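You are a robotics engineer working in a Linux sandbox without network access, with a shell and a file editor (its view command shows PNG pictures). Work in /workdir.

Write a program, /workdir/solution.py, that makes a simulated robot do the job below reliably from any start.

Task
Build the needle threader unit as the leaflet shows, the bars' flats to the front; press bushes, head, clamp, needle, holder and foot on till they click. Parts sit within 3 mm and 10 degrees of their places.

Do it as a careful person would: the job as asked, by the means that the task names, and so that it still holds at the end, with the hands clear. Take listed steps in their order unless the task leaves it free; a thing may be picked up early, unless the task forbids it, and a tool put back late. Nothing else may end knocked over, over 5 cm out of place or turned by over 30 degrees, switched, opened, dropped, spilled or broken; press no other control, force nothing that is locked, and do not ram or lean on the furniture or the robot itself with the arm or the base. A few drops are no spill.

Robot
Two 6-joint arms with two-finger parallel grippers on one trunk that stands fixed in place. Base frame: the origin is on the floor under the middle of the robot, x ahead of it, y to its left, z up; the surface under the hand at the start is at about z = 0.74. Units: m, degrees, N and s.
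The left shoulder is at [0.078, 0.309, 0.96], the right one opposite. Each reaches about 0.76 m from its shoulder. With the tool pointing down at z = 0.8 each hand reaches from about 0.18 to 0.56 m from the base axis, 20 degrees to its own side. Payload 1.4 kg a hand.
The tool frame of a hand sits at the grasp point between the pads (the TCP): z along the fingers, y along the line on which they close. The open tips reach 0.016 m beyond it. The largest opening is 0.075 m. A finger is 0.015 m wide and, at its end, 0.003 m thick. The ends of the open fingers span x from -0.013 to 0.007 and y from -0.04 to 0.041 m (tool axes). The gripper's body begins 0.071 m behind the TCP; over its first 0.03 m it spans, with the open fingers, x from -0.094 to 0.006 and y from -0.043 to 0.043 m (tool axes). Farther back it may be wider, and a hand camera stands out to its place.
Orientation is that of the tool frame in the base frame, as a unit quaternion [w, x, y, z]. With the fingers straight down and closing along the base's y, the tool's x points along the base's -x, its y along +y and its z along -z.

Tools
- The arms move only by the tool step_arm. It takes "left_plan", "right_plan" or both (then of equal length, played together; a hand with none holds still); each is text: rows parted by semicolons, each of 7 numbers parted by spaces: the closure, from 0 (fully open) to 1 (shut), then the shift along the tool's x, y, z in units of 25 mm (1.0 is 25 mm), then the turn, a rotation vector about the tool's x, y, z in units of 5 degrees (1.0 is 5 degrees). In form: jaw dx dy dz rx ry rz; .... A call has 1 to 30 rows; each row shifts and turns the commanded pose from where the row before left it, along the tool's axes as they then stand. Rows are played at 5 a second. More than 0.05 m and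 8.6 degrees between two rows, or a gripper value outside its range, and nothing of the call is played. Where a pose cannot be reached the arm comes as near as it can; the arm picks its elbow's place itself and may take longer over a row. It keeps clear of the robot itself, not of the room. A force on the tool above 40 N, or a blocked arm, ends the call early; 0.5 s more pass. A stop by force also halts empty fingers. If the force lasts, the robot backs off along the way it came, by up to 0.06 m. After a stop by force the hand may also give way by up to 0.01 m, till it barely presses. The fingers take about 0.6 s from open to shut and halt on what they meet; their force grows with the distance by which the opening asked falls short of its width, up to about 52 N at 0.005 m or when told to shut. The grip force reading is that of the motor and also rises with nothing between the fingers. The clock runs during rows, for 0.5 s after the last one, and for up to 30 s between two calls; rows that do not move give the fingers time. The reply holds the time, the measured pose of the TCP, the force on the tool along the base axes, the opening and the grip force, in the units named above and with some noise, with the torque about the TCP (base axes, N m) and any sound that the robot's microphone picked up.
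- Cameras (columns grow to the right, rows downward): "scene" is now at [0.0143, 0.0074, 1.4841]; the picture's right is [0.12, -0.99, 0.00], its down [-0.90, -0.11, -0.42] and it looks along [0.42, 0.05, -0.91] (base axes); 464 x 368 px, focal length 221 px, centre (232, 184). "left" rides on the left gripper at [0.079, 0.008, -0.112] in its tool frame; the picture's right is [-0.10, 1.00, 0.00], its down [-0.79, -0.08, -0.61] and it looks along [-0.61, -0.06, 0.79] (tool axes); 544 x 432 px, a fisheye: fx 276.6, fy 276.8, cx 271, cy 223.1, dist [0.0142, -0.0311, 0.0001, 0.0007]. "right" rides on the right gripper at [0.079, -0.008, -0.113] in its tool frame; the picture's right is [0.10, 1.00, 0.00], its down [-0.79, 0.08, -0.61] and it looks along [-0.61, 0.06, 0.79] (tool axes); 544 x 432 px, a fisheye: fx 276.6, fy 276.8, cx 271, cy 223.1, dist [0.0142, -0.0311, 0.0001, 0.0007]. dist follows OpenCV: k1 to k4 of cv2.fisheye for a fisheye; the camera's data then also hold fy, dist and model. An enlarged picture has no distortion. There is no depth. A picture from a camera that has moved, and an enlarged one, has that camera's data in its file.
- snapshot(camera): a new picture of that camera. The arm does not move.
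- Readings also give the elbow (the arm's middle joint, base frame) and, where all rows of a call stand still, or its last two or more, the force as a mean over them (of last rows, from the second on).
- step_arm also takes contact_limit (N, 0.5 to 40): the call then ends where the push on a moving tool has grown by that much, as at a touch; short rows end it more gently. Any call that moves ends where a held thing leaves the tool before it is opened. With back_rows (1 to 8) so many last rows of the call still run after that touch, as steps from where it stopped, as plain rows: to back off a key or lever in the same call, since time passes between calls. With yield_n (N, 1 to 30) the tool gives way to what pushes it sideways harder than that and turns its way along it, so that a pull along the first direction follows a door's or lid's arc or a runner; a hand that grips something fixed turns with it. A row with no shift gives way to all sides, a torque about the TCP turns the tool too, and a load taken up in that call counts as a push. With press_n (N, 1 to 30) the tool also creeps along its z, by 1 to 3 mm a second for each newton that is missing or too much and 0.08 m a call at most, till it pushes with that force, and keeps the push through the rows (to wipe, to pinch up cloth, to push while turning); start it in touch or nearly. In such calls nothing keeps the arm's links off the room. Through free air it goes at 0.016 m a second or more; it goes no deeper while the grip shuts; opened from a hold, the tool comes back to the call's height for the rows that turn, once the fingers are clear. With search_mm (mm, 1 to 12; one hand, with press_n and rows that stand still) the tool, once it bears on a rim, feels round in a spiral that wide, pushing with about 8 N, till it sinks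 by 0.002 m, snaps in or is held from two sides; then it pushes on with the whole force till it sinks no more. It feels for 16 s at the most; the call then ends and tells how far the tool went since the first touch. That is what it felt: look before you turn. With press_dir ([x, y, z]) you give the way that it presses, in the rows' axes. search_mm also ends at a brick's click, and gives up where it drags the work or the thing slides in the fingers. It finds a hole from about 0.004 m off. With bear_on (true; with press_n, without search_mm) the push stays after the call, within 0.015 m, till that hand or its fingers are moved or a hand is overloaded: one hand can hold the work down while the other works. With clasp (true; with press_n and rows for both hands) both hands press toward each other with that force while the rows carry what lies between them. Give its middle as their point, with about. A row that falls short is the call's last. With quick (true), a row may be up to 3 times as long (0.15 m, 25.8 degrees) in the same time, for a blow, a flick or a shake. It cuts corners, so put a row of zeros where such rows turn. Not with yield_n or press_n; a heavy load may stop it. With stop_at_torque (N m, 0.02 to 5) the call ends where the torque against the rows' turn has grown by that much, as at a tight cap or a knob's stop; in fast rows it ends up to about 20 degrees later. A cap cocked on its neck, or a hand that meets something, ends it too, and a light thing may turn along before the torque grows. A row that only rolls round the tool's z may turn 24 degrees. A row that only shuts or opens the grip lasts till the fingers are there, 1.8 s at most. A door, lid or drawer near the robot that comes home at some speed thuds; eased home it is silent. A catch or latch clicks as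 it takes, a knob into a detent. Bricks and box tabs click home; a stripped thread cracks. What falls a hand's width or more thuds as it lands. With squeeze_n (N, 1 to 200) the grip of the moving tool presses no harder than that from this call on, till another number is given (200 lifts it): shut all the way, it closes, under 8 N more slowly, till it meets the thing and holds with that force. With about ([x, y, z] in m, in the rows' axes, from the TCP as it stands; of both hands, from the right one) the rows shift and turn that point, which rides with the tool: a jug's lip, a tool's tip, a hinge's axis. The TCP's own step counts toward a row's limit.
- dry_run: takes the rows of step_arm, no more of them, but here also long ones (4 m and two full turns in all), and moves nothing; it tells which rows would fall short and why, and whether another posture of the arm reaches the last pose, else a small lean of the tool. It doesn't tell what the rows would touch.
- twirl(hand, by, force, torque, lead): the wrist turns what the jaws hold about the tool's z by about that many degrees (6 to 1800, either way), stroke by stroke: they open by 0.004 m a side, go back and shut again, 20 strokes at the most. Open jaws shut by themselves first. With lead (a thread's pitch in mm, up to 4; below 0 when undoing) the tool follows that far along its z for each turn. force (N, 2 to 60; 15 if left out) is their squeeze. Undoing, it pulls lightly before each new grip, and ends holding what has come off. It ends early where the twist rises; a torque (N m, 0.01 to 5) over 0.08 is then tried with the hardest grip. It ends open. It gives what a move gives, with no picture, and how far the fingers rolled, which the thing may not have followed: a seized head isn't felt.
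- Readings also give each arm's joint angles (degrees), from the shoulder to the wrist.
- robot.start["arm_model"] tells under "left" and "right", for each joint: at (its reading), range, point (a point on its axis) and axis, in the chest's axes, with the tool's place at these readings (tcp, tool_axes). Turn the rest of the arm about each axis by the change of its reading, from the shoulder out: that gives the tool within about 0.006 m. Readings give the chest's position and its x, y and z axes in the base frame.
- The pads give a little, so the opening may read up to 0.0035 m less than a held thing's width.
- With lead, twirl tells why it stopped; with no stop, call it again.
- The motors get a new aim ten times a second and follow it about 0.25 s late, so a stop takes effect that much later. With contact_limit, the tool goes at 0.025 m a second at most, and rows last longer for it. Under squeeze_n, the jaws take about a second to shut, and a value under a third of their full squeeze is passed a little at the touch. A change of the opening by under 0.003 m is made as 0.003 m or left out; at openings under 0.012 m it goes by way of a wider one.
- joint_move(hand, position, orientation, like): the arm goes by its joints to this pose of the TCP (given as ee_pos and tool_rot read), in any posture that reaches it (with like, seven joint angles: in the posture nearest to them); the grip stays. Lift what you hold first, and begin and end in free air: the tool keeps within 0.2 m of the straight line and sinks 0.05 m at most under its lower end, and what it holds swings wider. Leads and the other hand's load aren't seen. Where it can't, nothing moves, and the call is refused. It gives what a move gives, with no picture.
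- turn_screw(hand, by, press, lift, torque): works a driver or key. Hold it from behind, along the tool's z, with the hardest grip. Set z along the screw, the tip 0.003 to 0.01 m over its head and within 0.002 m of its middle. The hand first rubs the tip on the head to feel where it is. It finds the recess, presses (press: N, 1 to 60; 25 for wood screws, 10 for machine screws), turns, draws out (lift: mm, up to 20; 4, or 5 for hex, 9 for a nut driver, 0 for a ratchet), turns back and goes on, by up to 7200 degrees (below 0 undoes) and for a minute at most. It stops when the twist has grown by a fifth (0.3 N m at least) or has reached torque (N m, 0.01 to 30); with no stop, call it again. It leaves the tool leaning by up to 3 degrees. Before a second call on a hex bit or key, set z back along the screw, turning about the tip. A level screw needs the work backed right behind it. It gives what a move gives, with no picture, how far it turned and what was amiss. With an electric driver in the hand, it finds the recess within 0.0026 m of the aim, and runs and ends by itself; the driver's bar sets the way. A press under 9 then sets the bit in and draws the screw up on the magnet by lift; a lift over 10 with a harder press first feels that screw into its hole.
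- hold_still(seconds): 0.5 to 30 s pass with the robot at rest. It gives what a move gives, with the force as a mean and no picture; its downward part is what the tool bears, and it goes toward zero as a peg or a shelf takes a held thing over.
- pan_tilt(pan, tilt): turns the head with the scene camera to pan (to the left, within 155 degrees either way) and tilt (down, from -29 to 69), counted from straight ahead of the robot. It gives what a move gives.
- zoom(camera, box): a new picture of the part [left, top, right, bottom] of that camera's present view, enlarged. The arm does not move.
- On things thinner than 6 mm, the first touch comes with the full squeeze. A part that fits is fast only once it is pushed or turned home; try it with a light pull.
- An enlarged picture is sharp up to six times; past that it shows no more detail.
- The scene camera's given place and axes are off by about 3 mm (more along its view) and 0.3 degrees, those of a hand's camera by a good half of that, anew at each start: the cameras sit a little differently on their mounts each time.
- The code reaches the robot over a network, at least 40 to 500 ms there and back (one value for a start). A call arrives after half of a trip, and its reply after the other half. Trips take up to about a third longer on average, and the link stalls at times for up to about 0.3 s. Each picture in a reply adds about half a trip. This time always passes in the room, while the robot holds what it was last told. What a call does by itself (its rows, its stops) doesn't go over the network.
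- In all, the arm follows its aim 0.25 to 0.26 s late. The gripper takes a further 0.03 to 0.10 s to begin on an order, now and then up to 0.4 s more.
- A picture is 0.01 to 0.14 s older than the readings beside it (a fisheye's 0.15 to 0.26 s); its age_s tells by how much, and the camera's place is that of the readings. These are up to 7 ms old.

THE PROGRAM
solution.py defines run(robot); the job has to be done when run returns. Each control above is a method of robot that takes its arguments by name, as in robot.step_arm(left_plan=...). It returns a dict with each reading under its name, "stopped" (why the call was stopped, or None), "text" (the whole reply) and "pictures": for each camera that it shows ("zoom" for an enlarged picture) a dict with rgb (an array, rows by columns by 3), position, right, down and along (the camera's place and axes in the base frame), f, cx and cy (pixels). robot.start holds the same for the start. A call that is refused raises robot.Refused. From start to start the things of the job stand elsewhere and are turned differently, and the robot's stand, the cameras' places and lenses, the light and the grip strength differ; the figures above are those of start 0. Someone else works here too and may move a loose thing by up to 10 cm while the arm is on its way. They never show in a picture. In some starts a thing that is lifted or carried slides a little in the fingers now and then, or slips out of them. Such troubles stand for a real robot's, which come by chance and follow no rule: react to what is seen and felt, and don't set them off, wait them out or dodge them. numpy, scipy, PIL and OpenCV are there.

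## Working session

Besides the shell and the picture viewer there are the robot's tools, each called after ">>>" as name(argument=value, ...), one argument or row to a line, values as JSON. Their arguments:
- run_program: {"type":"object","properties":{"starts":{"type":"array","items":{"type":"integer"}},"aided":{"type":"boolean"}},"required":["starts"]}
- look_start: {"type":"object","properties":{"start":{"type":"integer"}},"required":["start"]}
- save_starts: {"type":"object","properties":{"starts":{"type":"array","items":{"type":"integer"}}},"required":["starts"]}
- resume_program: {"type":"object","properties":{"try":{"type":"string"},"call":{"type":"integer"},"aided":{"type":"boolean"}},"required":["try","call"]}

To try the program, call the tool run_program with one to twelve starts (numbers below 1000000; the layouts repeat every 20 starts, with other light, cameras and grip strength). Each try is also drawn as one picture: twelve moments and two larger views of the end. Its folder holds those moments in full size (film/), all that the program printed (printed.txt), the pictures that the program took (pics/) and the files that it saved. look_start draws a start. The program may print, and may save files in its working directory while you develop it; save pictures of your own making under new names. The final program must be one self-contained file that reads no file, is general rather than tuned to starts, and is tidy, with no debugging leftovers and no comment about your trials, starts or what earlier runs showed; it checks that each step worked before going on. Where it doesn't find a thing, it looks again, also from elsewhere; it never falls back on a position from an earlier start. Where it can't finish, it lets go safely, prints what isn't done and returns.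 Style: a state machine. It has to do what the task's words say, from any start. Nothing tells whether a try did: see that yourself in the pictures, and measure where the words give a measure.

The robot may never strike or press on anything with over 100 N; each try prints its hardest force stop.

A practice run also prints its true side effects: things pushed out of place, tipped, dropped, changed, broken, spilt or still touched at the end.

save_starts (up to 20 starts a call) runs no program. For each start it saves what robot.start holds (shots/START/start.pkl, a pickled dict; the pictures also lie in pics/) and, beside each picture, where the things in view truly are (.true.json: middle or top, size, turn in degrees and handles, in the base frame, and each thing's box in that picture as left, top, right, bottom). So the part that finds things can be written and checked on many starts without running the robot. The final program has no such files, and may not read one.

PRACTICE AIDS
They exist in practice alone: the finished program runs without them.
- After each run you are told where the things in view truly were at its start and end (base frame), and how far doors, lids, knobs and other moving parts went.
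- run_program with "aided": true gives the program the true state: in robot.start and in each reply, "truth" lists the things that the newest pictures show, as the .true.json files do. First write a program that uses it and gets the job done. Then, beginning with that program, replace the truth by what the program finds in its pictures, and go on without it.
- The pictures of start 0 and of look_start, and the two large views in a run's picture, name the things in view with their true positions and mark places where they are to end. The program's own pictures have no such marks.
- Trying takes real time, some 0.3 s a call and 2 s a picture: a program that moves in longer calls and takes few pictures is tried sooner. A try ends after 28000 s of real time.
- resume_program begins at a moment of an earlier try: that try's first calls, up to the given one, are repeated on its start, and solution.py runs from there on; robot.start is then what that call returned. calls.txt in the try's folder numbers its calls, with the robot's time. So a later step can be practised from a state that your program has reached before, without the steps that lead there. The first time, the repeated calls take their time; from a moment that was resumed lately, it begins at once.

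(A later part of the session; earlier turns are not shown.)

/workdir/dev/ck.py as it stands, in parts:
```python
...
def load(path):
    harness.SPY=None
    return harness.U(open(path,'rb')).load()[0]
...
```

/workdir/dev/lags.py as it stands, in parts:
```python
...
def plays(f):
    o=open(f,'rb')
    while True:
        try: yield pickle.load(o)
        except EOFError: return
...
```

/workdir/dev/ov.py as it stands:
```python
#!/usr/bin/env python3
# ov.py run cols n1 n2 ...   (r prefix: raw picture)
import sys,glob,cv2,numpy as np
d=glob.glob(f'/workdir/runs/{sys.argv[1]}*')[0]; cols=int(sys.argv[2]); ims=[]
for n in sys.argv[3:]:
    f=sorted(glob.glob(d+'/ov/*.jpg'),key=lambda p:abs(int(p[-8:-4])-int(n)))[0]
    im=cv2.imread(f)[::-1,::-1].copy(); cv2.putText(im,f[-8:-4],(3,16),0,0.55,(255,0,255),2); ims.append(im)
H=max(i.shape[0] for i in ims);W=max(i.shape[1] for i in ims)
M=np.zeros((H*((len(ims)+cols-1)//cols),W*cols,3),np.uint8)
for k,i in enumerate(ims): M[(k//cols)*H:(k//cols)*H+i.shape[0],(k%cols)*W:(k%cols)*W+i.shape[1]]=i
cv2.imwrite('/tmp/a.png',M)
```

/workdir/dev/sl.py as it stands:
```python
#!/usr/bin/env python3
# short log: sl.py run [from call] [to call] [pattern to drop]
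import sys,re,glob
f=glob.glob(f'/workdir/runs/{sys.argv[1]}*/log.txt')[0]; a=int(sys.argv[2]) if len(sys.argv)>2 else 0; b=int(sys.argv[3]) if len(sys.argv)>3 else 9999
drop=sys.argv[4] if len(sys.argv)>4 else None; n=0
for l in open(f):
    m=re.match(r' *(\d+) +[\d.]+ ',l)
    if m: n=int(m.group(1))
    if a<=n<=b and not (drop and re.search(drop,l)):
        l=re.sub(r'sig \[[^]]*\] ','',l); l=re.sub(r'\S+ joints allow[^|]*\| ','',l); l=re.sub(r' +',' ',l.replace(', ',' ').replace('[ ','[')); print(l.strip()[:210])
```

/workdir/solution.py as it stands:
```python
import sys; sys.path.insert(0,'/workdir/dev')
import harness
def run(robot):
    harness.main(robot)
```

```bash
cd /workdir; python3 dev/sl.py 022_start0 590 700 | cut -c1-200 | head -150
```

```text
591 903.2 slide 35 miss [0.47 1.25 3.66 -0.22 -0.16 0.09] F [-0.8 0.5 -1.6] gap 24.8
591 903.2 CHECK stop collar gap 24.8 off [0. 0. 0.] tilt [-0. -0.] yaw -45.0
592 903.2 fit Z all 0.36/2271 part 0.48/83 left [-0.4 -0.4 0.6 0.2 0.1 -0.1] stop coll [0.0 0.2 0.6 -1.9 -0.7 -0.2]
# real 1209
592 903.2 CHOOSE stop collar
# real 1209
592 903.2 PLAN head
592 903.2 APPROACH head right (90 20) (90 20) at [291. 140. 761.]
598 926.3 fit W all 0.57/1365 part 0.52/137 right [1.4 -1.2 0.1 0.5 0.2 -0.2]
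599 926.3 fit Z all 0.60/534 part 0.49/229 right [0.0 -0.2 0.1 -0.0 0.0 -0.1]
599 926.3 GRASP head
600 929.5 slide 23 miss [-4.59 -1.76 -3.29 -0.37 0.71 0.35] F [-0.7 -1.6 0.4] gap 23.9
601 929.5 fit Z all 0.61/489 part 0.48/257 right [0.1 -0.7 0.3 -0.0 0.1 0.0]
602 932.6 slide 17 miss [-3.52 -0.07 -1.83 -0.06 0.1 0.27] F [-0.7 -0.5 0.2] gap 23.9
603 932.6 fit Z all 0.57/431 part 0.48/273 right [0.5 -0.1 0.2 -0.0 0.0 -0.0]
604 934.1 nudge [-3.9 0.6 -1. 0.1 0.1 0.3] ask [0. 0. 0.23 0. -0.98 0. ]
605 934.1 fit Z all 0.54/435 part 0.47/280 right [-0.5 0.3 0.1 0.0 0.0 -0.1]
606 935.6 nudge [-1.7 -0.6 -1. -0.3 -0.6 0.1] got [0. 0.05 -0.05 0.02 -0.78 0. ] ask [0. -0. 0.21 0. -0.3 0. ]
607 935.6 fit Z all 0.55/422 part 0.46/277 right [0.4 -0.0 -0.3 -0.0 -0.0 0.1]
608 937.1 nudge [-1.1 -1.2 -1. -0.4 -0.8 -0. ] got [0.01 0.04 -0.05 0.01 -0.25 -0.03] ask [0. 0. 0.2 0. 0. 0.24]
609 937.1 fit Z all 0.54/404 part 0.48/272 right [-0.2 -0.1 -0.1 0.0 -0.0 0.0]
610 938.6 nudge [-0.8 -1.1 -1.1 -0.4 -0.9 0.3] got [-0.01 -0.06 0.09 -0.07 -0.01 0.38] ask [0. 0. 0.21 0. 0. 0. ]
611 938.6 fit Z all 0.56/422 part 0.50/280 right [-0.1 0.4 -0.0 -0.0 -0.0 -0.0]
612 940.1 nudge [-0.8 -1.2 -1.2 -0.4 -0.9 0.3] got [0.01 -0.01 0.01 -0.01 0. 0.01] ask [0. 0. 0.22 0. 0. 0. ]
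613 940.1 fit Z all 0.55/416 part 0.47/279 right [0.0 -0.1 0.1 0.0 -0.0 -0.0]
614 941.5 nudge [-0.9 -1.3 -1.1 -0.4 -0.9 0.3] got [0. 0.02 -0.02 -0.02 0.01 -0.01] ask [0. 0. 0.22 0. 0. 0. ]
615 941.5 fit Z all 0.54/408 part 0.48/280 right [0.4 -0.8 -0.2 0.1 -0.0 0.1]
616 943.0 nudge [-0.9 -1.3 -1.2 -0.5 -0.8 0.3] got [0. -0.04 0.06 -0.07 0. 0. ] ask [0. 0. 0.23 0. 0. 0. ]
617 943.0 fit Z all 0.53/412 part 0.46/274 right [-0.1 0.0 0.1 -0.0 -0.0 -0.0]
618 944.5 nudge [-0.9 -1.4 -1.1 -0.5 -0.8 0.3] got [-0. 0.02 -0.03 -0.01 -0.01 0.01] ask [0. 0. 0.23 0. 0. 0. ]
619 944.5 fit Z all 0.54/393 part 0.49/274 right [0.0 -0.2 -0.0 0.0 0.0 0.0]
620 946.0 nudge [0.2 0.5 0.5 -0.2 -1. 0.3] got [-0. 0. 0.34 0.02 0.01 0. ] ask [0. 0. 0. 0. 0. -0.27]
621 946.0 fit Z all 0.56/416 part 0.48/274 right [-0.3 1.1 0.3 -0.0 0.1 -0.2]
622 947.4 nudge [-0.2 0.4 0.4 -0.2 -0.9 -0. ] got [0.01 0.05 -0.1 0.08 0. -0.4 ] ask [0. 0. 0. 0. 0. 0.09]
624 949.6 fit Z all 0.54/378 part 0.43/249 right [-0.2 -0.1 0.0 0.0 -0.0 0.0] head [-0.0 0.0 0.0 -0.2 0.1 0.2]
624 949.6 LIFT head gap 7.6 off [-52.01 119.03 -126.79] tilt [0.12 0.19] yaw 0.2 hold [-0.1 0.21 0.44 -0.37 -0.77 0.33]
625 952.7 slide 23 miss [1.56 1.23 8.45 0.81 -0.64 -0.05] F [-0.3 0.9 -0.8] gap 7.6
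# real 1260
625 952.7 CARRY head gap 7.6 off [-53.77 117.54 -112.25] tilt [0.77 1.01] yaw 0.3
627 958.4 fit W all 0.42/2193 part 0.38/148 right [-0.6 -0.0 -0.2 -0.1 -0.1 0.1] head [0.0 -0.1 -0.0 -0.8 1.1 -0.7]
628 958.4 fit Z all 0.23/2173 part 0.32/284 right [0.3 -0.6 -0.9 -0.2 0.0 0.4] head [0.0 -0.0 0.1 0.7 -0.7 0.7]
# real 1271
628 958.4 ALIGN head gap 7.6 off [1.42 1.17 18.13] tilt [1.18 0.52] yaw -0.2 hold [-0.06 0.09 0.52 -0.41 -0.41 0.28]
629 961.2 slide 4 miss [-1.64 -1.35 3.06 0.28 -0.31 0.24] F [3. 0.4 0.6] gap 7.6
630 961.2 fit Z all 0.22/2100 part 0.38/285 right [0.3 -0.4 -0.1 0.0 0.1 0.1] head [-0.1 0.0 0.1 -0.1 0.3 0.0]
631 962.8 nudge [-2.2 -0.2 2.3 0.5 -0.7 0.3] ask [0. -0.3 0.11 0. 0. 1.2 ]
632 962.8 fit Z all 0.23/1984 part 0.37/279 right [0.6 -0.7 -0.4 0.0 -0.0 0.3] head [-0.0 0.0 -0.0 0.1 0.3 -0.0]
633 964.4 nudge [0.6 1.4 3.3 0.7 -1.6 1.4] got [0.01 -0.2 0.51 -0. -0.01 1.17] ask [0. -0.36 0. 0. -0.35 -1.2 ]
634 964.4 fit Z all 0.23/1943 part 0.36/279 right [-0.5 0.1 -0.2 -0.0 0.1 -0.0] head [-0.0 -0.0 0.0 -0.1 0.1 0.1]
635 966.0 nudge [0.4 0.7 3. 0.6 -1.6 0.4] got [0.03 0.07 -0.18 0.14 -0.23 -0.89] ask [0. -0.42 0. 0. -0.14 -0.52]
636 966.0 fit Z all 0.23/2038 part 0.36/285 right [-0.0 0.3 0.4 -0.0 -0.0 -0.0] head [0.0 0.0 -0.0 0.0 -0.1 -0.1]
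637 967.5 nudge [-0.1 0.3 1.2 0.3 -1.2 0.2] got [-0.01 -0.21 -0.07 0.03 -0.05 -0.34] ask [0. -0.21 0. 0. 0. 0.21]
638 967.5 fit Z all 0.23/2036 part 0.36/294 right [0.3 -0.0 0.1 0.0 0.1 0.1] head [0.0 0.0 -0.0 0.0 -0.1 -0.0]
639 969.1 nudge [-0. 0.1 0.5 0.3 -1.2 0.4] got [0.01 -0.09 -0.03 0.02 0.03 0.25] ask [0. -0.11 0. 0. 0. 0. ]
640 969.1 fit Z all 0.23/2038 part 0.37/283 right [0.1 0.0 -0.1 0.0 0.0 -0.0] head [0.0 0.0 -0.0 0.0 -0.0 -0.1]
640 969.1 nudge [-0.2 0. -0.2 0.2 -1. 0.4] got [0.01 -0.09 -0.02 0.02 0.02 -0.01] OK
640 969.1 ENGAGE head gap 7.6 off [0.62 0.45 13.18] tilt [1.03 0.19] yaw -0.5
645 975.0 fit Z all 0.26/1911 part 0.36/274 right [0.4 -0.9 -0.7 0.0 -0.1 0.1] head [-0.1 -0.0 0.1 0.1 0.2 -0.0]
646 977.8 slide 11 miss [1.36 -1.56 1.47 0.32 0.01 -0.3 ] F [0.6 -0.4 0.7] gap 7.6
647 977.8 fit Z all 0.21/2102 part 0.37/287 right [-0.0 0.6 -0.2 0.1 0.0 -0.1] head [-0.0 -0.1 0.0 -0.1 -0.0 0.1]
# real 1332
647 977.8 ALIGN head gap 7.6 off [-1.23 0.77 16.74] tilt [-0.09 0.48] yaw 0.4 hold [-0.25 0.16 0.57 -0.38 0.26 0.3 ]
648 980.2 slide 3 miss [-0.07 -2.16 -2. -0.24 0.47 -0.37] F [-0.2 0.4 0.8] gap 7.6
649 980.2 fit Z all 0.22/2060 part 0.35/282 right [-0.6 0.7 0.1 -0.1 -0.0 -0.1] head [0.1 0.0 -0.1 0.0 0.0 0.0]
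650 981.8 nudge [0.2 -3. -2.4 -0.3 0.3 -0.5] ask [0. 0. 0.36 0. 0.61 0. ]
651 981.8 fit Z all 0.23/2127 part 0.36/294 right [0.8 -1.0 -0.2 0.1 -0.0 0.2] head [-0.0 0.0 0.0 -0.0 -0.1 -0.0]
652 983.4 nudge [0.6 -1.5 -1. 0.1 0.4 -0.5] got [0.01 -0.03 0.34 -0.07 0.26 -0.01] ask [0. 0.1 0. -0. 0.56 0.81]
653 983.4 fit Z all 0.22/2058 part 0.37/286 right [-0.4 0.3 0.0 -0.1 0.0 0.0] head [0.0 0.0 -0.0 -0.0 0.1 -0.1]
654 985.0 nudge [0.1 -0.4 -0.7 0.5 0.4 0.4] got [-0. 0.02 0. -0. 0.47 0.7 ] ask [0. 0. 0. 0. 0.1 0. ]
655 985.0 fit Z all 0.22/2097 part 0.37/288 right [0.1 0.0 -0.1 0.0 -0.0 -0.0] head [0.0 0.0 -0.0 0.0 0.0 -0.0]
655 985.0 nudge [-0.1 -0.2 -0.8 0.5 0.5 0.5] got [-0. -0.03 0.01 0. 0.11 0.01] OK
655 985.0 ENGAGE head gap 7.6 off [0.57 0.66 13.75] tilt [-0.47 0.51] yaw -0.5
660 990.9 fit Z all 0.24/1874 part 0.38/277 right [0.0 0.3 -0.6 0.0 -0.0 -0.1] head [-0.0 -0.0 -0.0 0.1 0.0 0.1]
661 993.7 slide 10 miss [0.1 -1.47 -0.38 -0.11 -0.06 -0.16] F [-0.2 -0.6 0.3] gap 7.6
662 993.7 fit Z all 0.23/2133 part 0.33/288 right [-0.3 0.6 0.8 -0.1 0.0 -0.1] head [0.0 -0.0 0.0 -0.1 0.1 -0.0]
# real 1394
662 993.7 ALIGN head gap 7.6 off [-0.3 2.02 18.08] tilt [0.18 -0.02] yaw 0.3 hold [-0.21 0.2 0.48 -0.4 0.43 0.25]
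663 996.1 slide 4 miss [0.95 -1.29 -0.01 -0.15 -0.22 -0.36] F [0.4 -0.2 -0.4] gap 7.6
664 996.1 fit Z all 0.25/2001 part 0.38/291 right [0.1 -0.3 -0.1 0.0 -0.0 -0.0] head [0.0 0.0 -0.1 -0.0 -0.0 0.0]
665 997.7 nudge [0.7 -1.5 -0.8 -0.1 -0.1 -0.3] ask [0. -0. 0. 0. 0.57 0.73]
666 997.7 fit Z all 0.24/2050 part 0.36/285 right [-0.3 -0.0 -0.2 0.1 0.0 0.1] head [-0.0 0.0 0.0 -0.0 0.0 -0.1]
667 999.3 nudge [0.4 -0.7 -0.7 0.2 -0.1 0.6] got [-0. -0.04 0.05 -0.06 0.37 0.75] ask [0. 0. 0. 0. 0.22 0. ]
668 999.3 fit Z all 0.23/2125 part 0.38/283 right [-0.0 -0.1 -0.0 0.0 0.0 0.0] head [-0.0 -0.0 0.0 0.0 0.0 0.0]
669 1000.9 nudge [0.2 -0.4 -0.7 0.3 0. 0.6] got [-0. -0. -0. -0. 0.12 0.04] ask [0. 0. 0. 0. 0.11 0. ]
670 1000.9 fit Z all 0.24/2102 part 0.40/287 right [0.6 -0.1 0.0 -0.0 0.0 0.1] head [0.0 -0.0 -0.0 -0.0 -0.0 -0.0]
670 1000.9 nudge [-0.1 -0.5 -0.7 0.4 0. 0.7] got [0.01 0.1 -0.15 0.1 0.07 0.03] OK
670 1000.9 ENGAGE head gap 7.6 off [0.53 0.93 13.61] tilt [-0.02 0.37] yaw -0.7
675 1006.9 fit Z all 0.25/1974 part 0.37/288 right [-0.1 -0.2 -0.6 0.1 -0.1 -0.1] head [-0.1 0.0 0.0 0.1 0.3 0.1]
676 1009.5 slide 8 miss [-0.64 0.05 -0.99 -0.22 -0.02 -0.2 ] F [1.2 0.6 0.5] gap 7.6
677 1009.5 fit Z all 0.22/2135 part 0.30/296 right [-0.9 0.7 0.7 -0.1 0.1 -0.1] head [0.1 -0.0 -0.0 -0.0 -0.2 0.0]
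# real 1449
677 1009.5 ALIGN head gap 7.6 off [-0.28 0.68 18.74] tilt [-0.18 -0.11] yaw 0.4 hold [-0.21 0.22 0.48 -0.39 0.46 0.33]
678 1011.9 slide 5 miss [0.54 -1.83 2.5 0.04 0.03 -0.47] F [-0.5 -0.4 0. ] gap 7.6
679 1011.9 fit Z all 0.25/1985 part 0.41/279 right [0.6 -0.2 -0.1 0.0 0.0 0.1] head [-0.0 0.0 0.0 0.1 0.0 -0.1]
680 1013.5 nudge [-0.1 -1. 1.9 -0. 0. -0.2] ask [0. -0.2 0. 0. 0.36 1.2 ]
681 1013.5 fit Z all 0.23/2049 part 0.38/281 right [0.4 -0.4 -0.4 0.0 0.0 0.1] head [-0.0 0.0 -0.0 -0.1 0.0 -0.0]
682 1015.1 nudge [-0. -0.5 -0.4 0.1 -0. 0.9] got [-0.01 -0.37 0.05 -0.01 0.28 1.12] ask [0. 0. 0. 0. 0.18 0.42]
683 1015.1 fit Z all 0.23/2075 part 0.37/288 right [-0.4 0.4 -0.1 -0.0 -0.0 -0.0] head [0.0 -0.0 -0.0 0.0 -0.0 0.0]
683 1015.1 nudge [-0. -0. -0.4 0.2 -0. 1.4] got [-0. -0.04 0.04 -0.02 0.18 0.49] OK
683 1015.1 ENGAGE head gap 7.6 off [0.48 0.52 13.35] tilt [0.02 0.17] yaw -1.4
688 1021.1 fit Z all 0.24/1997 part 0.41/282 right [0.1 0.0 -0.6 0.0 -0.1 -0.0] head [-0.1 0.0 -0.0 -0.1 0.1 -0.0]
688 1021.1 FINISH head
```

View /tmp/leaf.png

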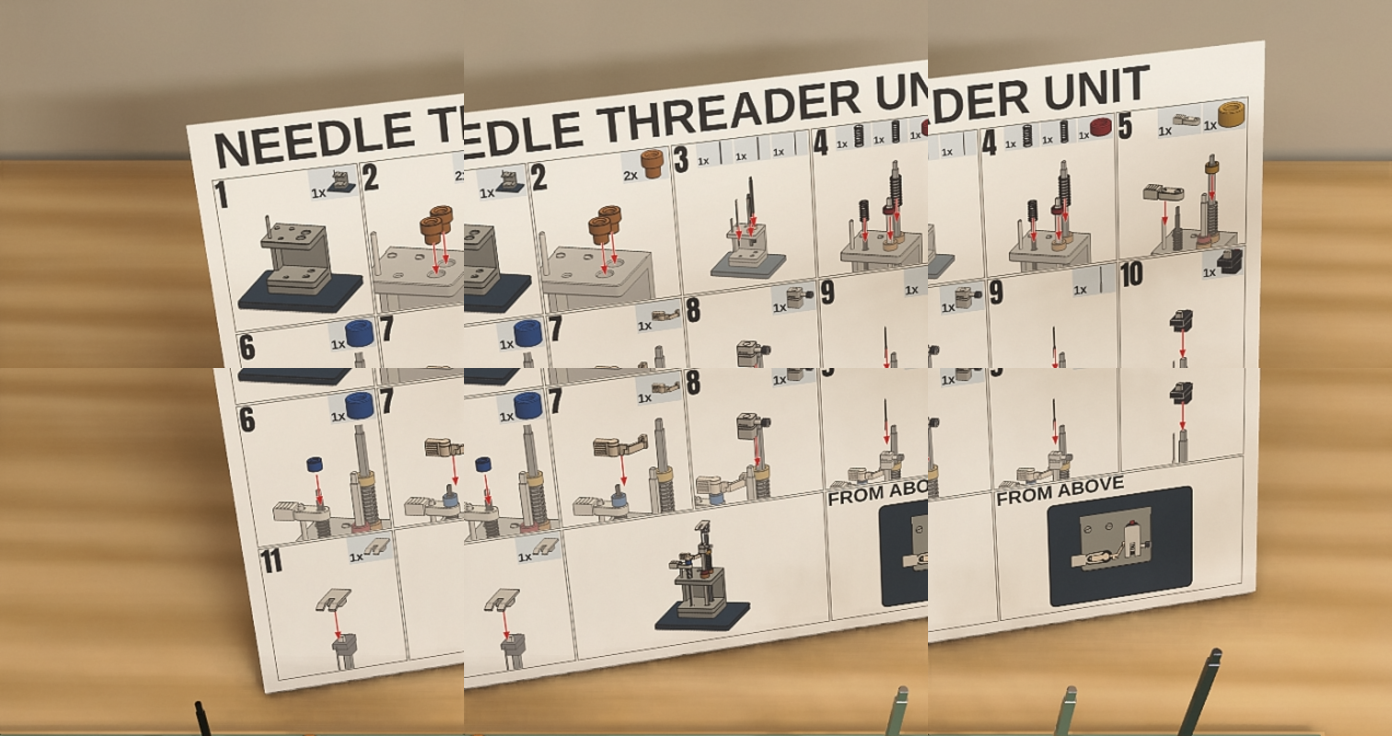

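```bash
cd /workdir; sed -n 636,650p runs/022_start0/calls.txt | cut -c1-260; ls runs/022_start0/pics | tail -30; python3 - <<'E'
import pickle,numpy as np
np.set_printoptions(precision=2,suppress=True,linewidth=200)
f=open('/workdir/runs/022_start0/plays.pkl','rb');P=[]
try:
    while 1:P.append(pickle.load(f))
except EOFError:pass
for p in P:
    if p['state']=='engage' : print(p['n'],np.degrees(p['q']-p['q0']),np.degrees(p['aims'][-1]-p['q']),p['F'])
E
```

```text
636 966.1 s zoom
637 967.5 s step_arm
638 967.6 s zoom
639 969.1 s step_arm
640 969.2 s zoom
641 970.9 s step_arm
642 972.2 s step_arm
643 973.6 s step_arm
644 975.0 s step_arm
645 975.1 s zoom
646 977.8 s step_arm
647 977.9 s zoom
648 980.2 s step_arm
649 980.3 s zoom
650 981.8 s step_arm
705_zoom.json
705_zoom.png
707_zoom.json
707_zoom.png
709_zoom.json
709_zoom.png
714_zoom.json
714_zoom.png
716_zoom.json
716_zoom.png
718_zoom.json
718_zoom.png
720_zoom.json
720_zoom.png
722_zoom.json
722_zoom.png
724_zoom.json
724_zoom.png
729_zoom.json
729_zoom.png
731_zoom.json
731_zoom.png
733_zoom.json
733_zoom.png
735_zoom.json
735_zoom.png
737_zoom.json
737_zoom.png
742_zoom.json
742_zoom.png
93 [ 0.14  0.95 -0.06  0.04  0.03 -0.03] [-0.14  1.68  0.06 -0.04 -0.03  0.03] [-1.4 -1.   1.7]
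94 [-0.2   0.07 -0.08  0.09 -0.19 -0.08] [ 0.06  1.96  0.15 -0.13  0.16  0.11] [-0.9 -1.6  4.1]
95 [ 0.16  0.04 -0.05  0.02  0.13 -0.07] [-0.1   2.27  0.19 -0.15  0.03  0.18] [-2.1 -2.2  4.1]
96 [-0.02 -0.04  0.07 -0.04  0.02  0.16] [-0.09  2.67  0.13 -0.12  0.02  0.02] [-2.9 -2.4  5.6]
98 [-0.06 -0.91 -0.2   0.65  0.15  0.67] [ 0.09 -1.19  0.45  0.25  0.53  0.37] [ 1.5  1.3 -0.8]
106 [ 0.13  0.8  -0.19  0.14  0.02 -0.05] [-0.13  1.68  0.19 -0.14 -0.02  0.05] [-0.6  0.1  1.5]
107 [-0.08  0.59 -0.11  0.01 -0.06 -0.02] [-0.05  1.44  0.3  -0.15  0.05  0.07] [-0.3 -0.7  0.6]
148 [ 0.05  0.87 -0.01 -0.07 -0.    0.1 ] [-0.05  1.53  0.01  0.07  0.   -0.1 ] [-0.8  1.   0. ]
149 [-0.02  0.16 -0.19  0.2  -0.02 -0.05] [-0.03  1.73  0.2  -0.13  0.02 -0.05] [-1.3  1.6  2. ]
150 [-0.06  0.45  0.26 -0.56 -0.02  0.08] [ 0.04  1.64 -0.06  0.43  0.04 -0.12] [-0.8  1.   0.2]
192 [-0.02  1.31 -0.27  0.06  0.04 -0.07] [ 0.02  0.98  0.27 -0.06 -0.04  0.07] [-1.3 -0.7  0.3]
193 [-0.02  0.    0.02 -0.04 -0.01 -0.01] [ 0.04  1.33  0.25 -0.02 -0.04  0.08] [-0.6  0.2  0.9]
194 [-0.06  0.25  0.09 -0.26 -0.09 -0.01] [0.1  1.43 0.16 0.24 0.05 0.09] [-0.8 -0.4 -0.3]
228 [-0.03  0.88 -0.2   0.18 -0.06 -0.05] [ 0.03  0.97  0.2  -0.18  0.06  0.05] [-0.6 -0.5  0.8]
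229 [ 0.08  0.51  0.06 -0.22  0.06 -0.02] [-0.05  0.82  0.14  0.04  0.01  0.07] [ 0.1 -0.6 -1. ]
268 [-0.02  1.16 -0.19  0.04 -0.01  0.04] [ 0.02  1.15  0.19 -0.04  0.01 -0.04] [-2.5  2.8  0.6]
269 [-0.05  0.01 -0.01 -0.01 -0.01 -0.04] [ 0.07  1.52  0.19 -0.03  0.02 -0.  ] [-1.1  1.7  1.9]
270 [-0.01  0.08 -0.06  0.05 -0.1  -0.  ] [ 0.08  1.82  0.26 -0.08  0.12  0.  ] [-1.8  1.8  1.1]
310 [ 0.08  0.36 -0.19  0.07 -0.03 -0.14] [-0.08  1.39  0.19 -0.07  0.03  0.14] [-1.1 -0.8  0.1]
311 [-0.01  0.85 -0.1   0.11 -0.01  0.05] [-0.07  0.9   0.29 -0.18  0.04  0.08] [-2.  -1.1 -0.6]
353 [-0.16  0.97  0.01 -0.04 -0.02 -0.02] [ 0.16  1.32 -0.01  0.04  0.02  0.02] [-0.9  1.3  0.1]
354 [-0.02  0.11  0.02 -0.03 -0.01  0.02] [ 0.18  1.59 -0.03  0.08  0.03  0.01] [-1.2  0.5  1. ]
355 [ 0.1   0.57 -0.05  0.12  0.07  0.03] [ 0.08  1.4   0.01 -0.04 -0.04 -0.02] [-1.2  0.6  0.5]
405 [-0.13  0.8  -0.18  0.1  -0.09  0.  ] [ 0.13  1.12  0.18 -0.1   0.09 -0.  ] [-1.  -0.9  0.6]
406 [ 0.08  0.64 -0.03  0.08  0.04 -0.09] [ 0.05  0.85  0.21 -0.18  0.05  0.08] [-0.9 -0.6  0.8]
466 [ 0.03  1.15  0.   -0.06  0.04  0.23] [-0.03  1.25 -0.    0.06 -0.04 -0.23] [-0.3  1.5  0.1]
467 [-0.05  0.51 -0.18  0.11 -0.06 -0.  ] [ 0.02  1.11  0.18 -0.05  0.02 -0.23] [-0.5  2.   0. ]
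514 [ 0.05  1.58 -0.15  0.11 -0.06  0.09] [-0.05  0.55  0.15 -0.11  0.06 -0.09] [-2.  -1.3 -1.7]
586 [-0.08  0.94  0.07 -0.18  0.1   0.02] [ 0.08  1.22 -0.07  0.18 -0.1  -0.02] [-1.2  1.   0.3]
587 [-0.03  0.55 -0.2   0.13 -0.02 -0.06] [ 0.11  1.05  0.13  0.04 -0.09  0.04] [-1.9  1.7 -0.1]
641 [ 0.09  0.51  0.06 -0.03 -0.05 -0.03] [-0.09  1.68 -0.06  0.03  0.05  0.03] [-1.3 -1.8  2.8]
642 [ 0.09  0.11 -0.01  0.    0.14  0.03] [-0.18  1.93 -0.05  0.03 -0.09  0.  ] [-1.5 -2.6  1.8]
643 [ 0.01  0.15 -0.04  0.   -0.   -0.01] [-0.19  2.13 -0.    0.03 -0.09  0.01] [-1.8 -2.7  3.7]
644 [-0.    0.02 -0.03 -0.   -0.   -0.  ] [-0.19  2.46  0.03  0.03 -0.09  0.01] [-2.7 -3.5  4.3]
646 [ 0.69 -1.65  0.48 -0.15  0.94 -0.27] [-0.24 -0.96  0.53 -0.4   0.11 -0.31] [ 0.6 -0.4  0.7]
656 [ 0.16  0.58 -0.04  0.12  0.16 -0.  ] [-0.16  1.69  0.04 -0.12 -0.16  0.  ] [-2.4 -3.1  1.2]
657 [-0.08  0.2  -0.09  0.02  0.    0.02] [-0.08  1.85  0.14 -0.13 -0.16 -0.02] [-2.4 -3.1  2.6]
658 [-0.04  0.19 -0.16  0.08 -0.01 -0.04] [-0.04  2.01  0.3  -0.21 -0.15  0.03] [-2.  -3.3  5.3]
659 [-0.04 -0.    0.08 -0.11  0.02  0.16] [-0.    2.36  0.22 -0.11 -0.17 -0.14] [-2.7 -4.   5.3]
661 [-0.23 -0.93 -0.95  1.07 -1.23 -0.53] [-0.3  -0.88  0.    0.32 -0.29 -0.3 ] [-0.2 -0.6  0.3]
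671 [ 0.01  0.49 -0.15  0.22 -0.04  0.04] [-0.01  1.77  0.15 -0.22  0.04 -0.04] [-0.7 -1.6  2.2]
672 [ 0.08  0.12 -0.1  -0.04  0.01  0.06] [-0.09  2.    0.25 -0.18  0.02 -0.1 ] [-3.6 -2.8  3.7]
673 [-0.03 -0.01  0.02 -0.02 -0.01 -0.02] [-0.05  2.37  0.23 -0.16  0.03 -0.07] [-2.7 -2.8  4.9]
674 [-0.02  0.01  0.01 -0.03 -0.   -0.01] [-0.04  2.71  0.22 -0.13  0.03 -0.06] [-4.  -4.1  6.1]
676 [-0.25 -1.15 -0.21  0.68 -0.55 -0.87] [ 0.07 -0.65  0.02  0.36 -0.16 -0.03] [1.2 0.6 0.5]
684 [ 0.04  0.35 -0.02 -0.05 -0.01  0.03] [-0.04  1.77  0.02  0.05  0.01 -0.03] [-0.8  0.1  2.9]
685 [ 0.07  0.18 -0.27  0.2   0.   -0.07] [-0.11  1.94  0.29 -0.15  0.01  0.04] [-1.7 -2.5  3.3]
686 [ 0.02  0.01 -0.01 -0.02  0.    0.01] [-0.13  2.28  0.3  -0.14  0.    0.02] [-2.4 -2.4  4.7]
687 [-0.1  -0.1   0.19 -0.23 -0.01  0.04] [-0.02  2.73  0.11  0.09  0.01 -0.02] [-3.9 -4.9  6. ]
```

```bash
cd /workdir; python3 - <<'E'
import cv2,numpy as np
ims=[]
for n in (737,742):
    im=cv2.imread(f'runs/022_start0/pics/{n}_zoom.png')[::-1,::-1]
    ims.append(cv2.resize(im,None,fx=1.6,fy=1.6,interpolation=cv2.INTER_CUBIC))
cv2.imwrite('/tmp/b.png',np.hstack(ims))
print(ims[0].shape)
E
python3 dev/ov.py 022_start0 2 683 688
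```

```text
(870, 870, 3)
```

View /tmp/b.png

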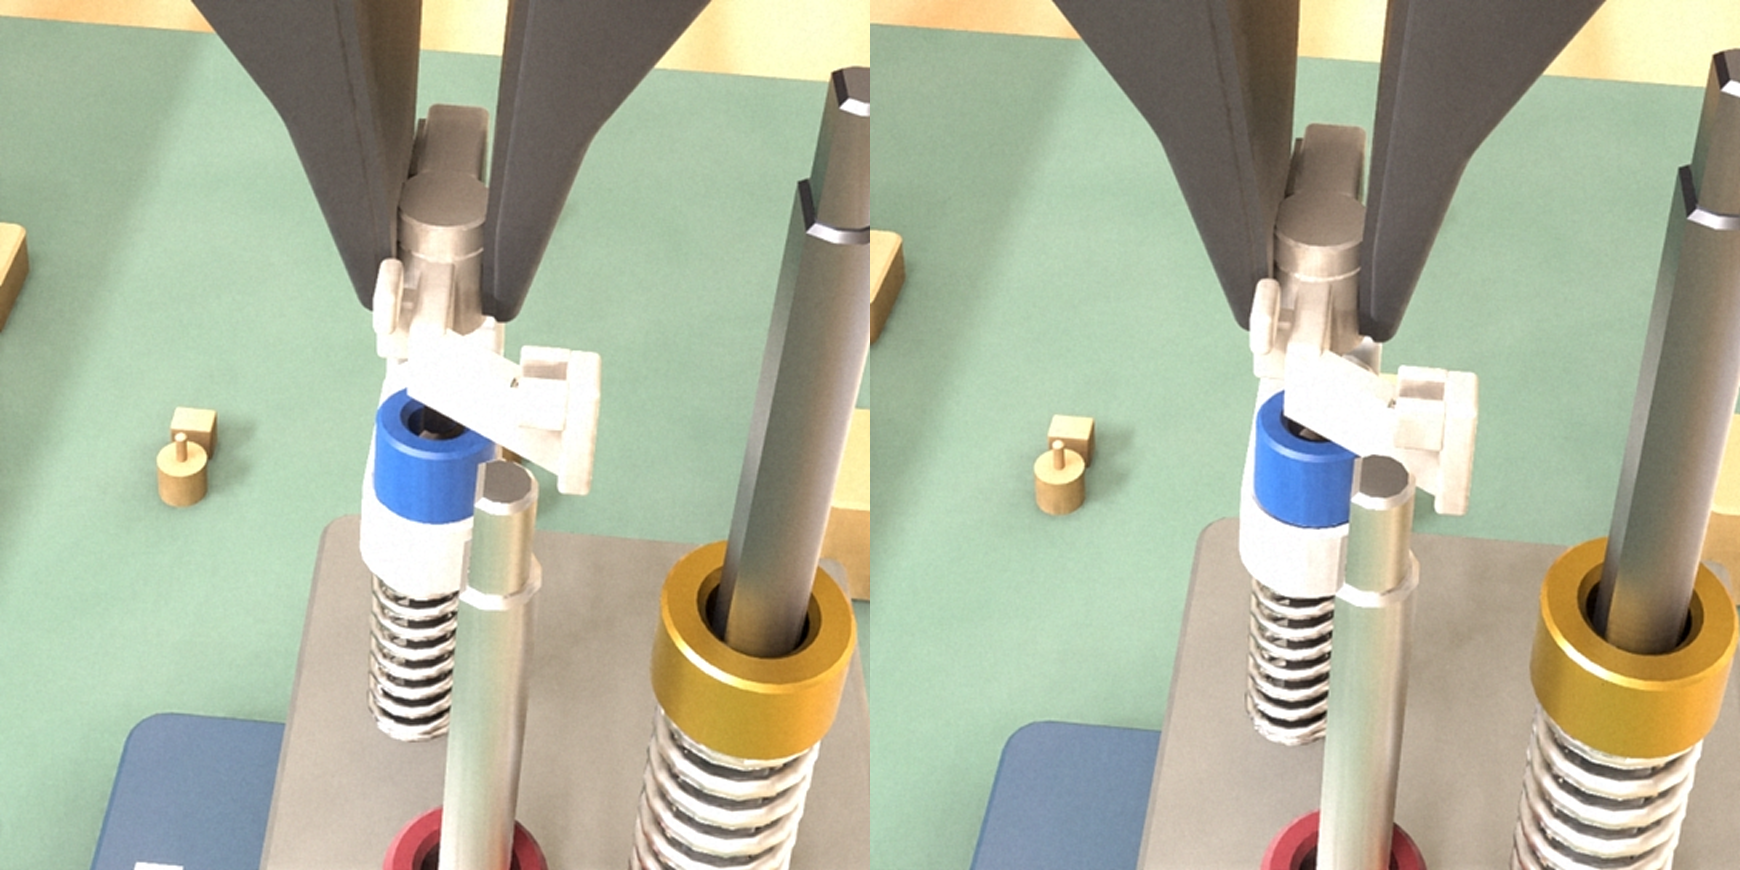

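View /tmp/a.png

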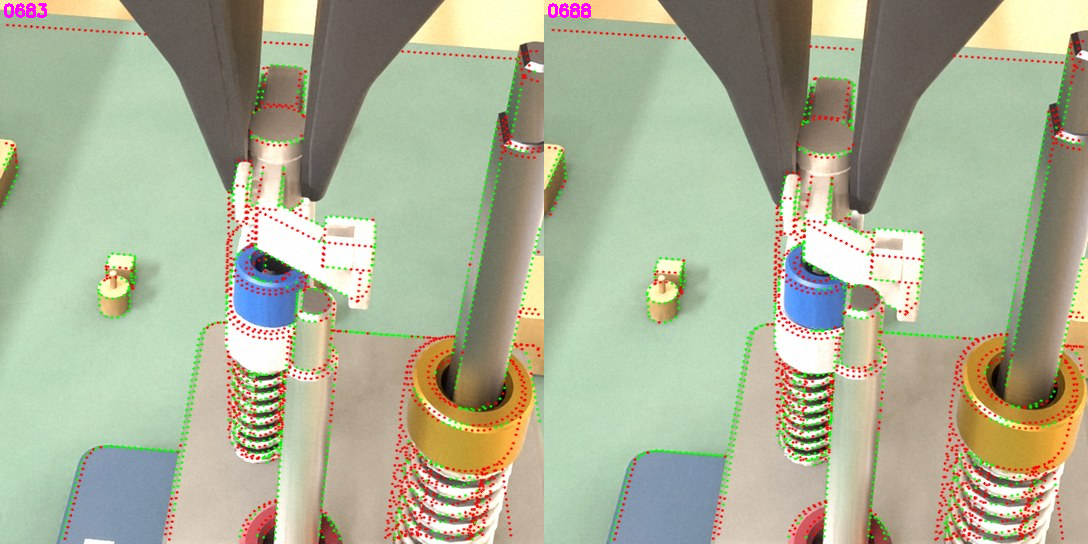

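```bash
cd /workdir; grep -l search_mm runs/*/solution.py dev/*.py 2>/dev/null; grep -l press_n runs/*/solution.py; ls dev; for f in $(grep -l search_mm runs/*/solution.py); do echo == $f; grep -n "search_mm" $f | cut -c1-200; head -c 2500 $(dirname $f)/printed.txt; done | head -120
```

```text
runs/015_start0/solution.py
runs/015_start20/solution.py
runs/015_start40/solution.py
__pycache__
bundle.py
ck.py
errs.pkl
groups.pkl
harness.py
kin0.py
kin1.py
lags.py
ld.py
lib0.py
lib1.py
mont.py
ov.py
plot.py
poses.pkl
show.py
sl.py
spec.pkl
```

```bash
cd /workdir; python3 dev/sl.py 022_start24 0 900 'fit|nudge|real|slide' | cut -c1-170 | head -120
```

```text
0 0.0 SURVEY
28 56.6 CHOOSE
28 56.6 SEARCH rear bush
36 58.1 PLAN rear bush
36 58.1 APPROACH rear bush left (-45 20) (-30 20) at [405. 14. 754.]
41 77.6 GRASP rear bush
53 96.1 LIFT rear bush gap 14.4 off [-114.1 -84.25 -86.82] tilt [-0.11 0.05] yaw -1.7 hold [-0.2 0.08 -0.78 -0.1 -0.05 -1.22]
54 100.0 CARRY rear bush gap 14.4 off [-116.36 -81.51 -69.23] tilt [0.6 -0.48] yaw -1.7
57 106.8 ALIGN rear bush gap 14.4 off [-3.24 -6.61 25.07] tilt [0.39 0.14] yaw 14.5 hold [-0.14 -0. -0.81 -0.11 -0.04 -1.27]
85 141.1 ENGAGE rear bush gap 14.4 off [0.23 -0.34 13.24] tilt [-0.55 -1.08] yaw 13.3
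92 152.2 ALIGN rear bush gap 14.4 off [-3.03 -0.43 10.94] tilt [1.02 -0.67] yaw 14.7 hold [-0.23 0.13 -0.73 -0.13 -0.05 -0.78]
106 169.7 ENGAGE rear bush gap 14.4 off [0.68 -0.39 14.03] tilt [-0.12 -0.51] yaw 14.2
110 177.2 INSERT rear bush gap 14.4 off [-0.62 1.08 1.07] tilt [0.92 -1.04] yaw 14.2
112 179.5 PRESS rear bush gap 14.4 off [-0.26 0.11 1.55] tilt [0.04 -0.51] yaw 14.6
117 187.9 !! step_arm None heard: snap
119 189.8 RELEASE rear bush gap 14.4 off [-0.31 0.27 0.35] tilt [0.13 -0.56] yaw 14.5
121 195.5 CHECK rear bush gap 30.4 off [0. 0. 0.] tilt [0. -0.] yaw 15.0
122 195.5 CHOOSE rear bush
122 195.5 PLAN front bush
122 195.5 APPROACH front bush left (0 20) (-15 20) at [552. 362. 754.]
127 207.7 GRASP front bush
141 228.1 LIFT front bush gap 14.8 off [51.6 264. -86.22] tilt [0.28 0.06] yaw -2.7 hold [0.16 -0.14 -0.07 -0.46 0.21 0.44]
142 232.0 CARRY front bush gap 14.8 off [53.05 264.44 -61.82] tilt [0.35 0.04] yaw -2.7
146 241.6 ALIGN front bush gap 14.8 off [1.72 2.02 22.08] tilt [-0.06 -0.83] yaw -15.7 hold [0.18 -0.11 -0.04 -0.36 0.12 -0.05]
158 256.9 ENGAGE front bush gap 14.8 off [0.45 -0.44 13.23] tilt [0.3 -0.11] yaw -15.1
160 261.0 INSERT front bush gap 14.8 off [-1.05 0.28 3.49] tilt [1.22 -0.51] yaw -15.1
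163 265.7 PRESS front bush gap 14.8 off [-0.25 -0.03 1.52] tilt [-0.07 -0.04] yaw -15.2
168 273.8 !! step_arm None heard: snap
170 275.7 RELEASE front bush gap 14.8 off [-0.4 0.12 0.39] tilt [0.08 -0.13] yaw -15.3
172 281.7 CHECK front bush gap 29.6 off [-0. -0. 0.] tilt [0. -0.] yaw -15.0
173 281.7 CHOOSE front bush
173 281.7 PLAN presser bar
173 281.7 APPROACH presser bar left (-32 45) (-32 45) at [573. -90. 754.]
177 290.7 GRASP presser bar
187 307.2 LIFT presser bar gap 6.0 off [ 52.99 -188.02 -25.8 ] tilt [-0.12 -0.14] yaw -0.5 hold [-1.01 -0.3 -1.43 -0.29 0.13 -0.08]
188 312.0 CARRY presser bar gap 6.0 off [ 52.09 -185.6 10.63] tilt [0.32 -0.56] yaw -0.4
191 318.3 ALIGN presser bar gap 6.0 off [-1.15 -0.01 91.05] tilt [-0.21 0.89] yaw -2.5 hold [-1.08 -0.38 -1.89 -1.18 -0.85 -2.75]
219 352.4 ENGAGE presser bar gap 6.0 off [1.16 0. 82.57] tilt [2.55 0.33] yaw 0.6
222 358.2 INSERT presser bar gap 6.0 off [0.58 -0.24 74.46] tilt [3.24 0.14] yaw 0.6
230 378.2 RELEASE presser bar gap 6.0 off [2.36 -1.72 1.78] tilt [-0.52 0.61] yaw -0.2
232 384.1 CHECK presser bar gap 20.8 off [-0. -0. 0.] tilt [0. -0.] yaw -0.0
233 384.1 CHOOSE presser bar
233 384.1 PLAN needle bar
233 384.1 APPROACH needle bar left (-32 40) (-32 40) at [572. -25. 754.]
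238 395.9 GRASP needle bar
246 409.7 LIFT needle bar gap 6.0 off [ 71.83 -123.25 -25.8 ] tilt [0.33 0.16] yaw -0.5 hold [-1.06 0.36 -1.69 0.14 0.38 -0.57]
247 414.3 CARRY needle bar gap 6.0 off [ 70.04 -120.58 5.56] tilt [1.18 -0.41] yaw -0.3
250 420.9 ALIGN needle bar gap 6.0 off [-1.99 -2.36 84.91] tilt [2.44 -1.16] yaw -1.7 hold [-1.39 0.21 -1.67 1.17 2.21 -2.45]
252 425.1 ENGAGE needle bar gap 6.0 off [0.68 -0.51 82.41] tilt [-0.16 0.09] yaw -0.2
253 427.6 INSERT needle bar gap 6.0 off [-0.91 -0.6 73.71] tilt [0.73 -0.3 ] yaw -0.3
260 445.4 RELEASE needle bar gap 6.0 off [3.53 -2.26 0.17] tilt [-2.15 1.58] yaw -0.5
262 451.2 CHECK needle bar gap 20.8 off [-0. 0. 0.] tilt [0. -0.] yaw -0.0
263 451.2 CHOOSE needle bar
263 451.2 PLAN shaft
263 451.2 APPROACH shaft left (-8 30) (-8 30) at [572. 245. 754.]
267 462.1 GRASP shaft
277 478.2 LIFT shaft gap 3.6 off [77.98 118.83 -25.8 ] tilt [0.14 0.29] yaw -0.1 hold [-0.01 0.3 -0.85 0.2 0.05 -0.81]
278 482.8 CARRY shaft gap 3.6 off [76.86 119.66 8.83] tilt [0.48 0.26] yaw -0.1
281 489.7 ALIGN shaft gap 3.6 off [-0.01 -0.23 82.18] tilt [0.51 0.04] yaw 0.2 hold [0.07 -0.12 -0.97 0.13 0.66 -0.64]
309 522.8 ENGAGE shaft gap 3.6 off [1.73 -0.14 74.56] tilt [2.88 -0.37] yaw 10.9
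311 526.9 INSERT shaft gap 3.6 off [0.58 0.2 66.86] tilt [3.66 -0.74] yaw 10.8
318 546.0 RELEASE shaft gap 3.6 off [4.98 -1.89 7.98] tilt [-1.36 0.42] yaw 0.6
320 552.9 CHECK shaft gap 14.4 off [-0. 0. 0.] tilt [0. -0.] yaw -0.0
321 552.9 CHOOSE shaft
321 552.9 PLAN presser spring
321 552.9 APPROACH presser spring left (-45 35) (0 35) at [503. -90. 762.]
326 565.0 GRASP presser spring
340 586.8 LIFT presser spring gap 12.0 off [-16.87 -187.92 -95.8 ] tilt [0.75 -0.64] yaw 0.0 hold [-0.47 0.39 -0.12 1.14 0.95 0. ]
341 591.2 CARRY presser spring gap 12.0 off [-17.57 -186.61 -67.65] tilt [1.47 -1.29] yaw 0.1
344 597.8 ALIGN presser spring gap 12.0 off [ 0.02 -4.16 100.6 ] tilt [0.5 -0.47] yaw 44.8 hold [-0.3 0.36 -0.37 1.53 1.01 0.14]
372 631.0 ENGAGE presser spring gap 12.0 off [0.23 -0.13 90.47] tilt [-0.49 -0.7 ] yaw 43.1
374 635.3 INSERT presser spring gap 12.0 off [-0.19 -0.3 81.05] tilt [0.5 -1.18] yaw 43.1
378 644.3 RELEASE presser spring gap 12.0 off [0.49 -0.97 69.15] tilt [-0.09 0.05] yaw 45.2
380 650.9 CHECK presser spring gap 26.8 off [-0. 0. 0.] tilt [0. -0.] yaw 45.0
381 650.9 CHOOSE presser spring
381 650.9 PLAN return spring
381 650.9 FINISH return spring
```

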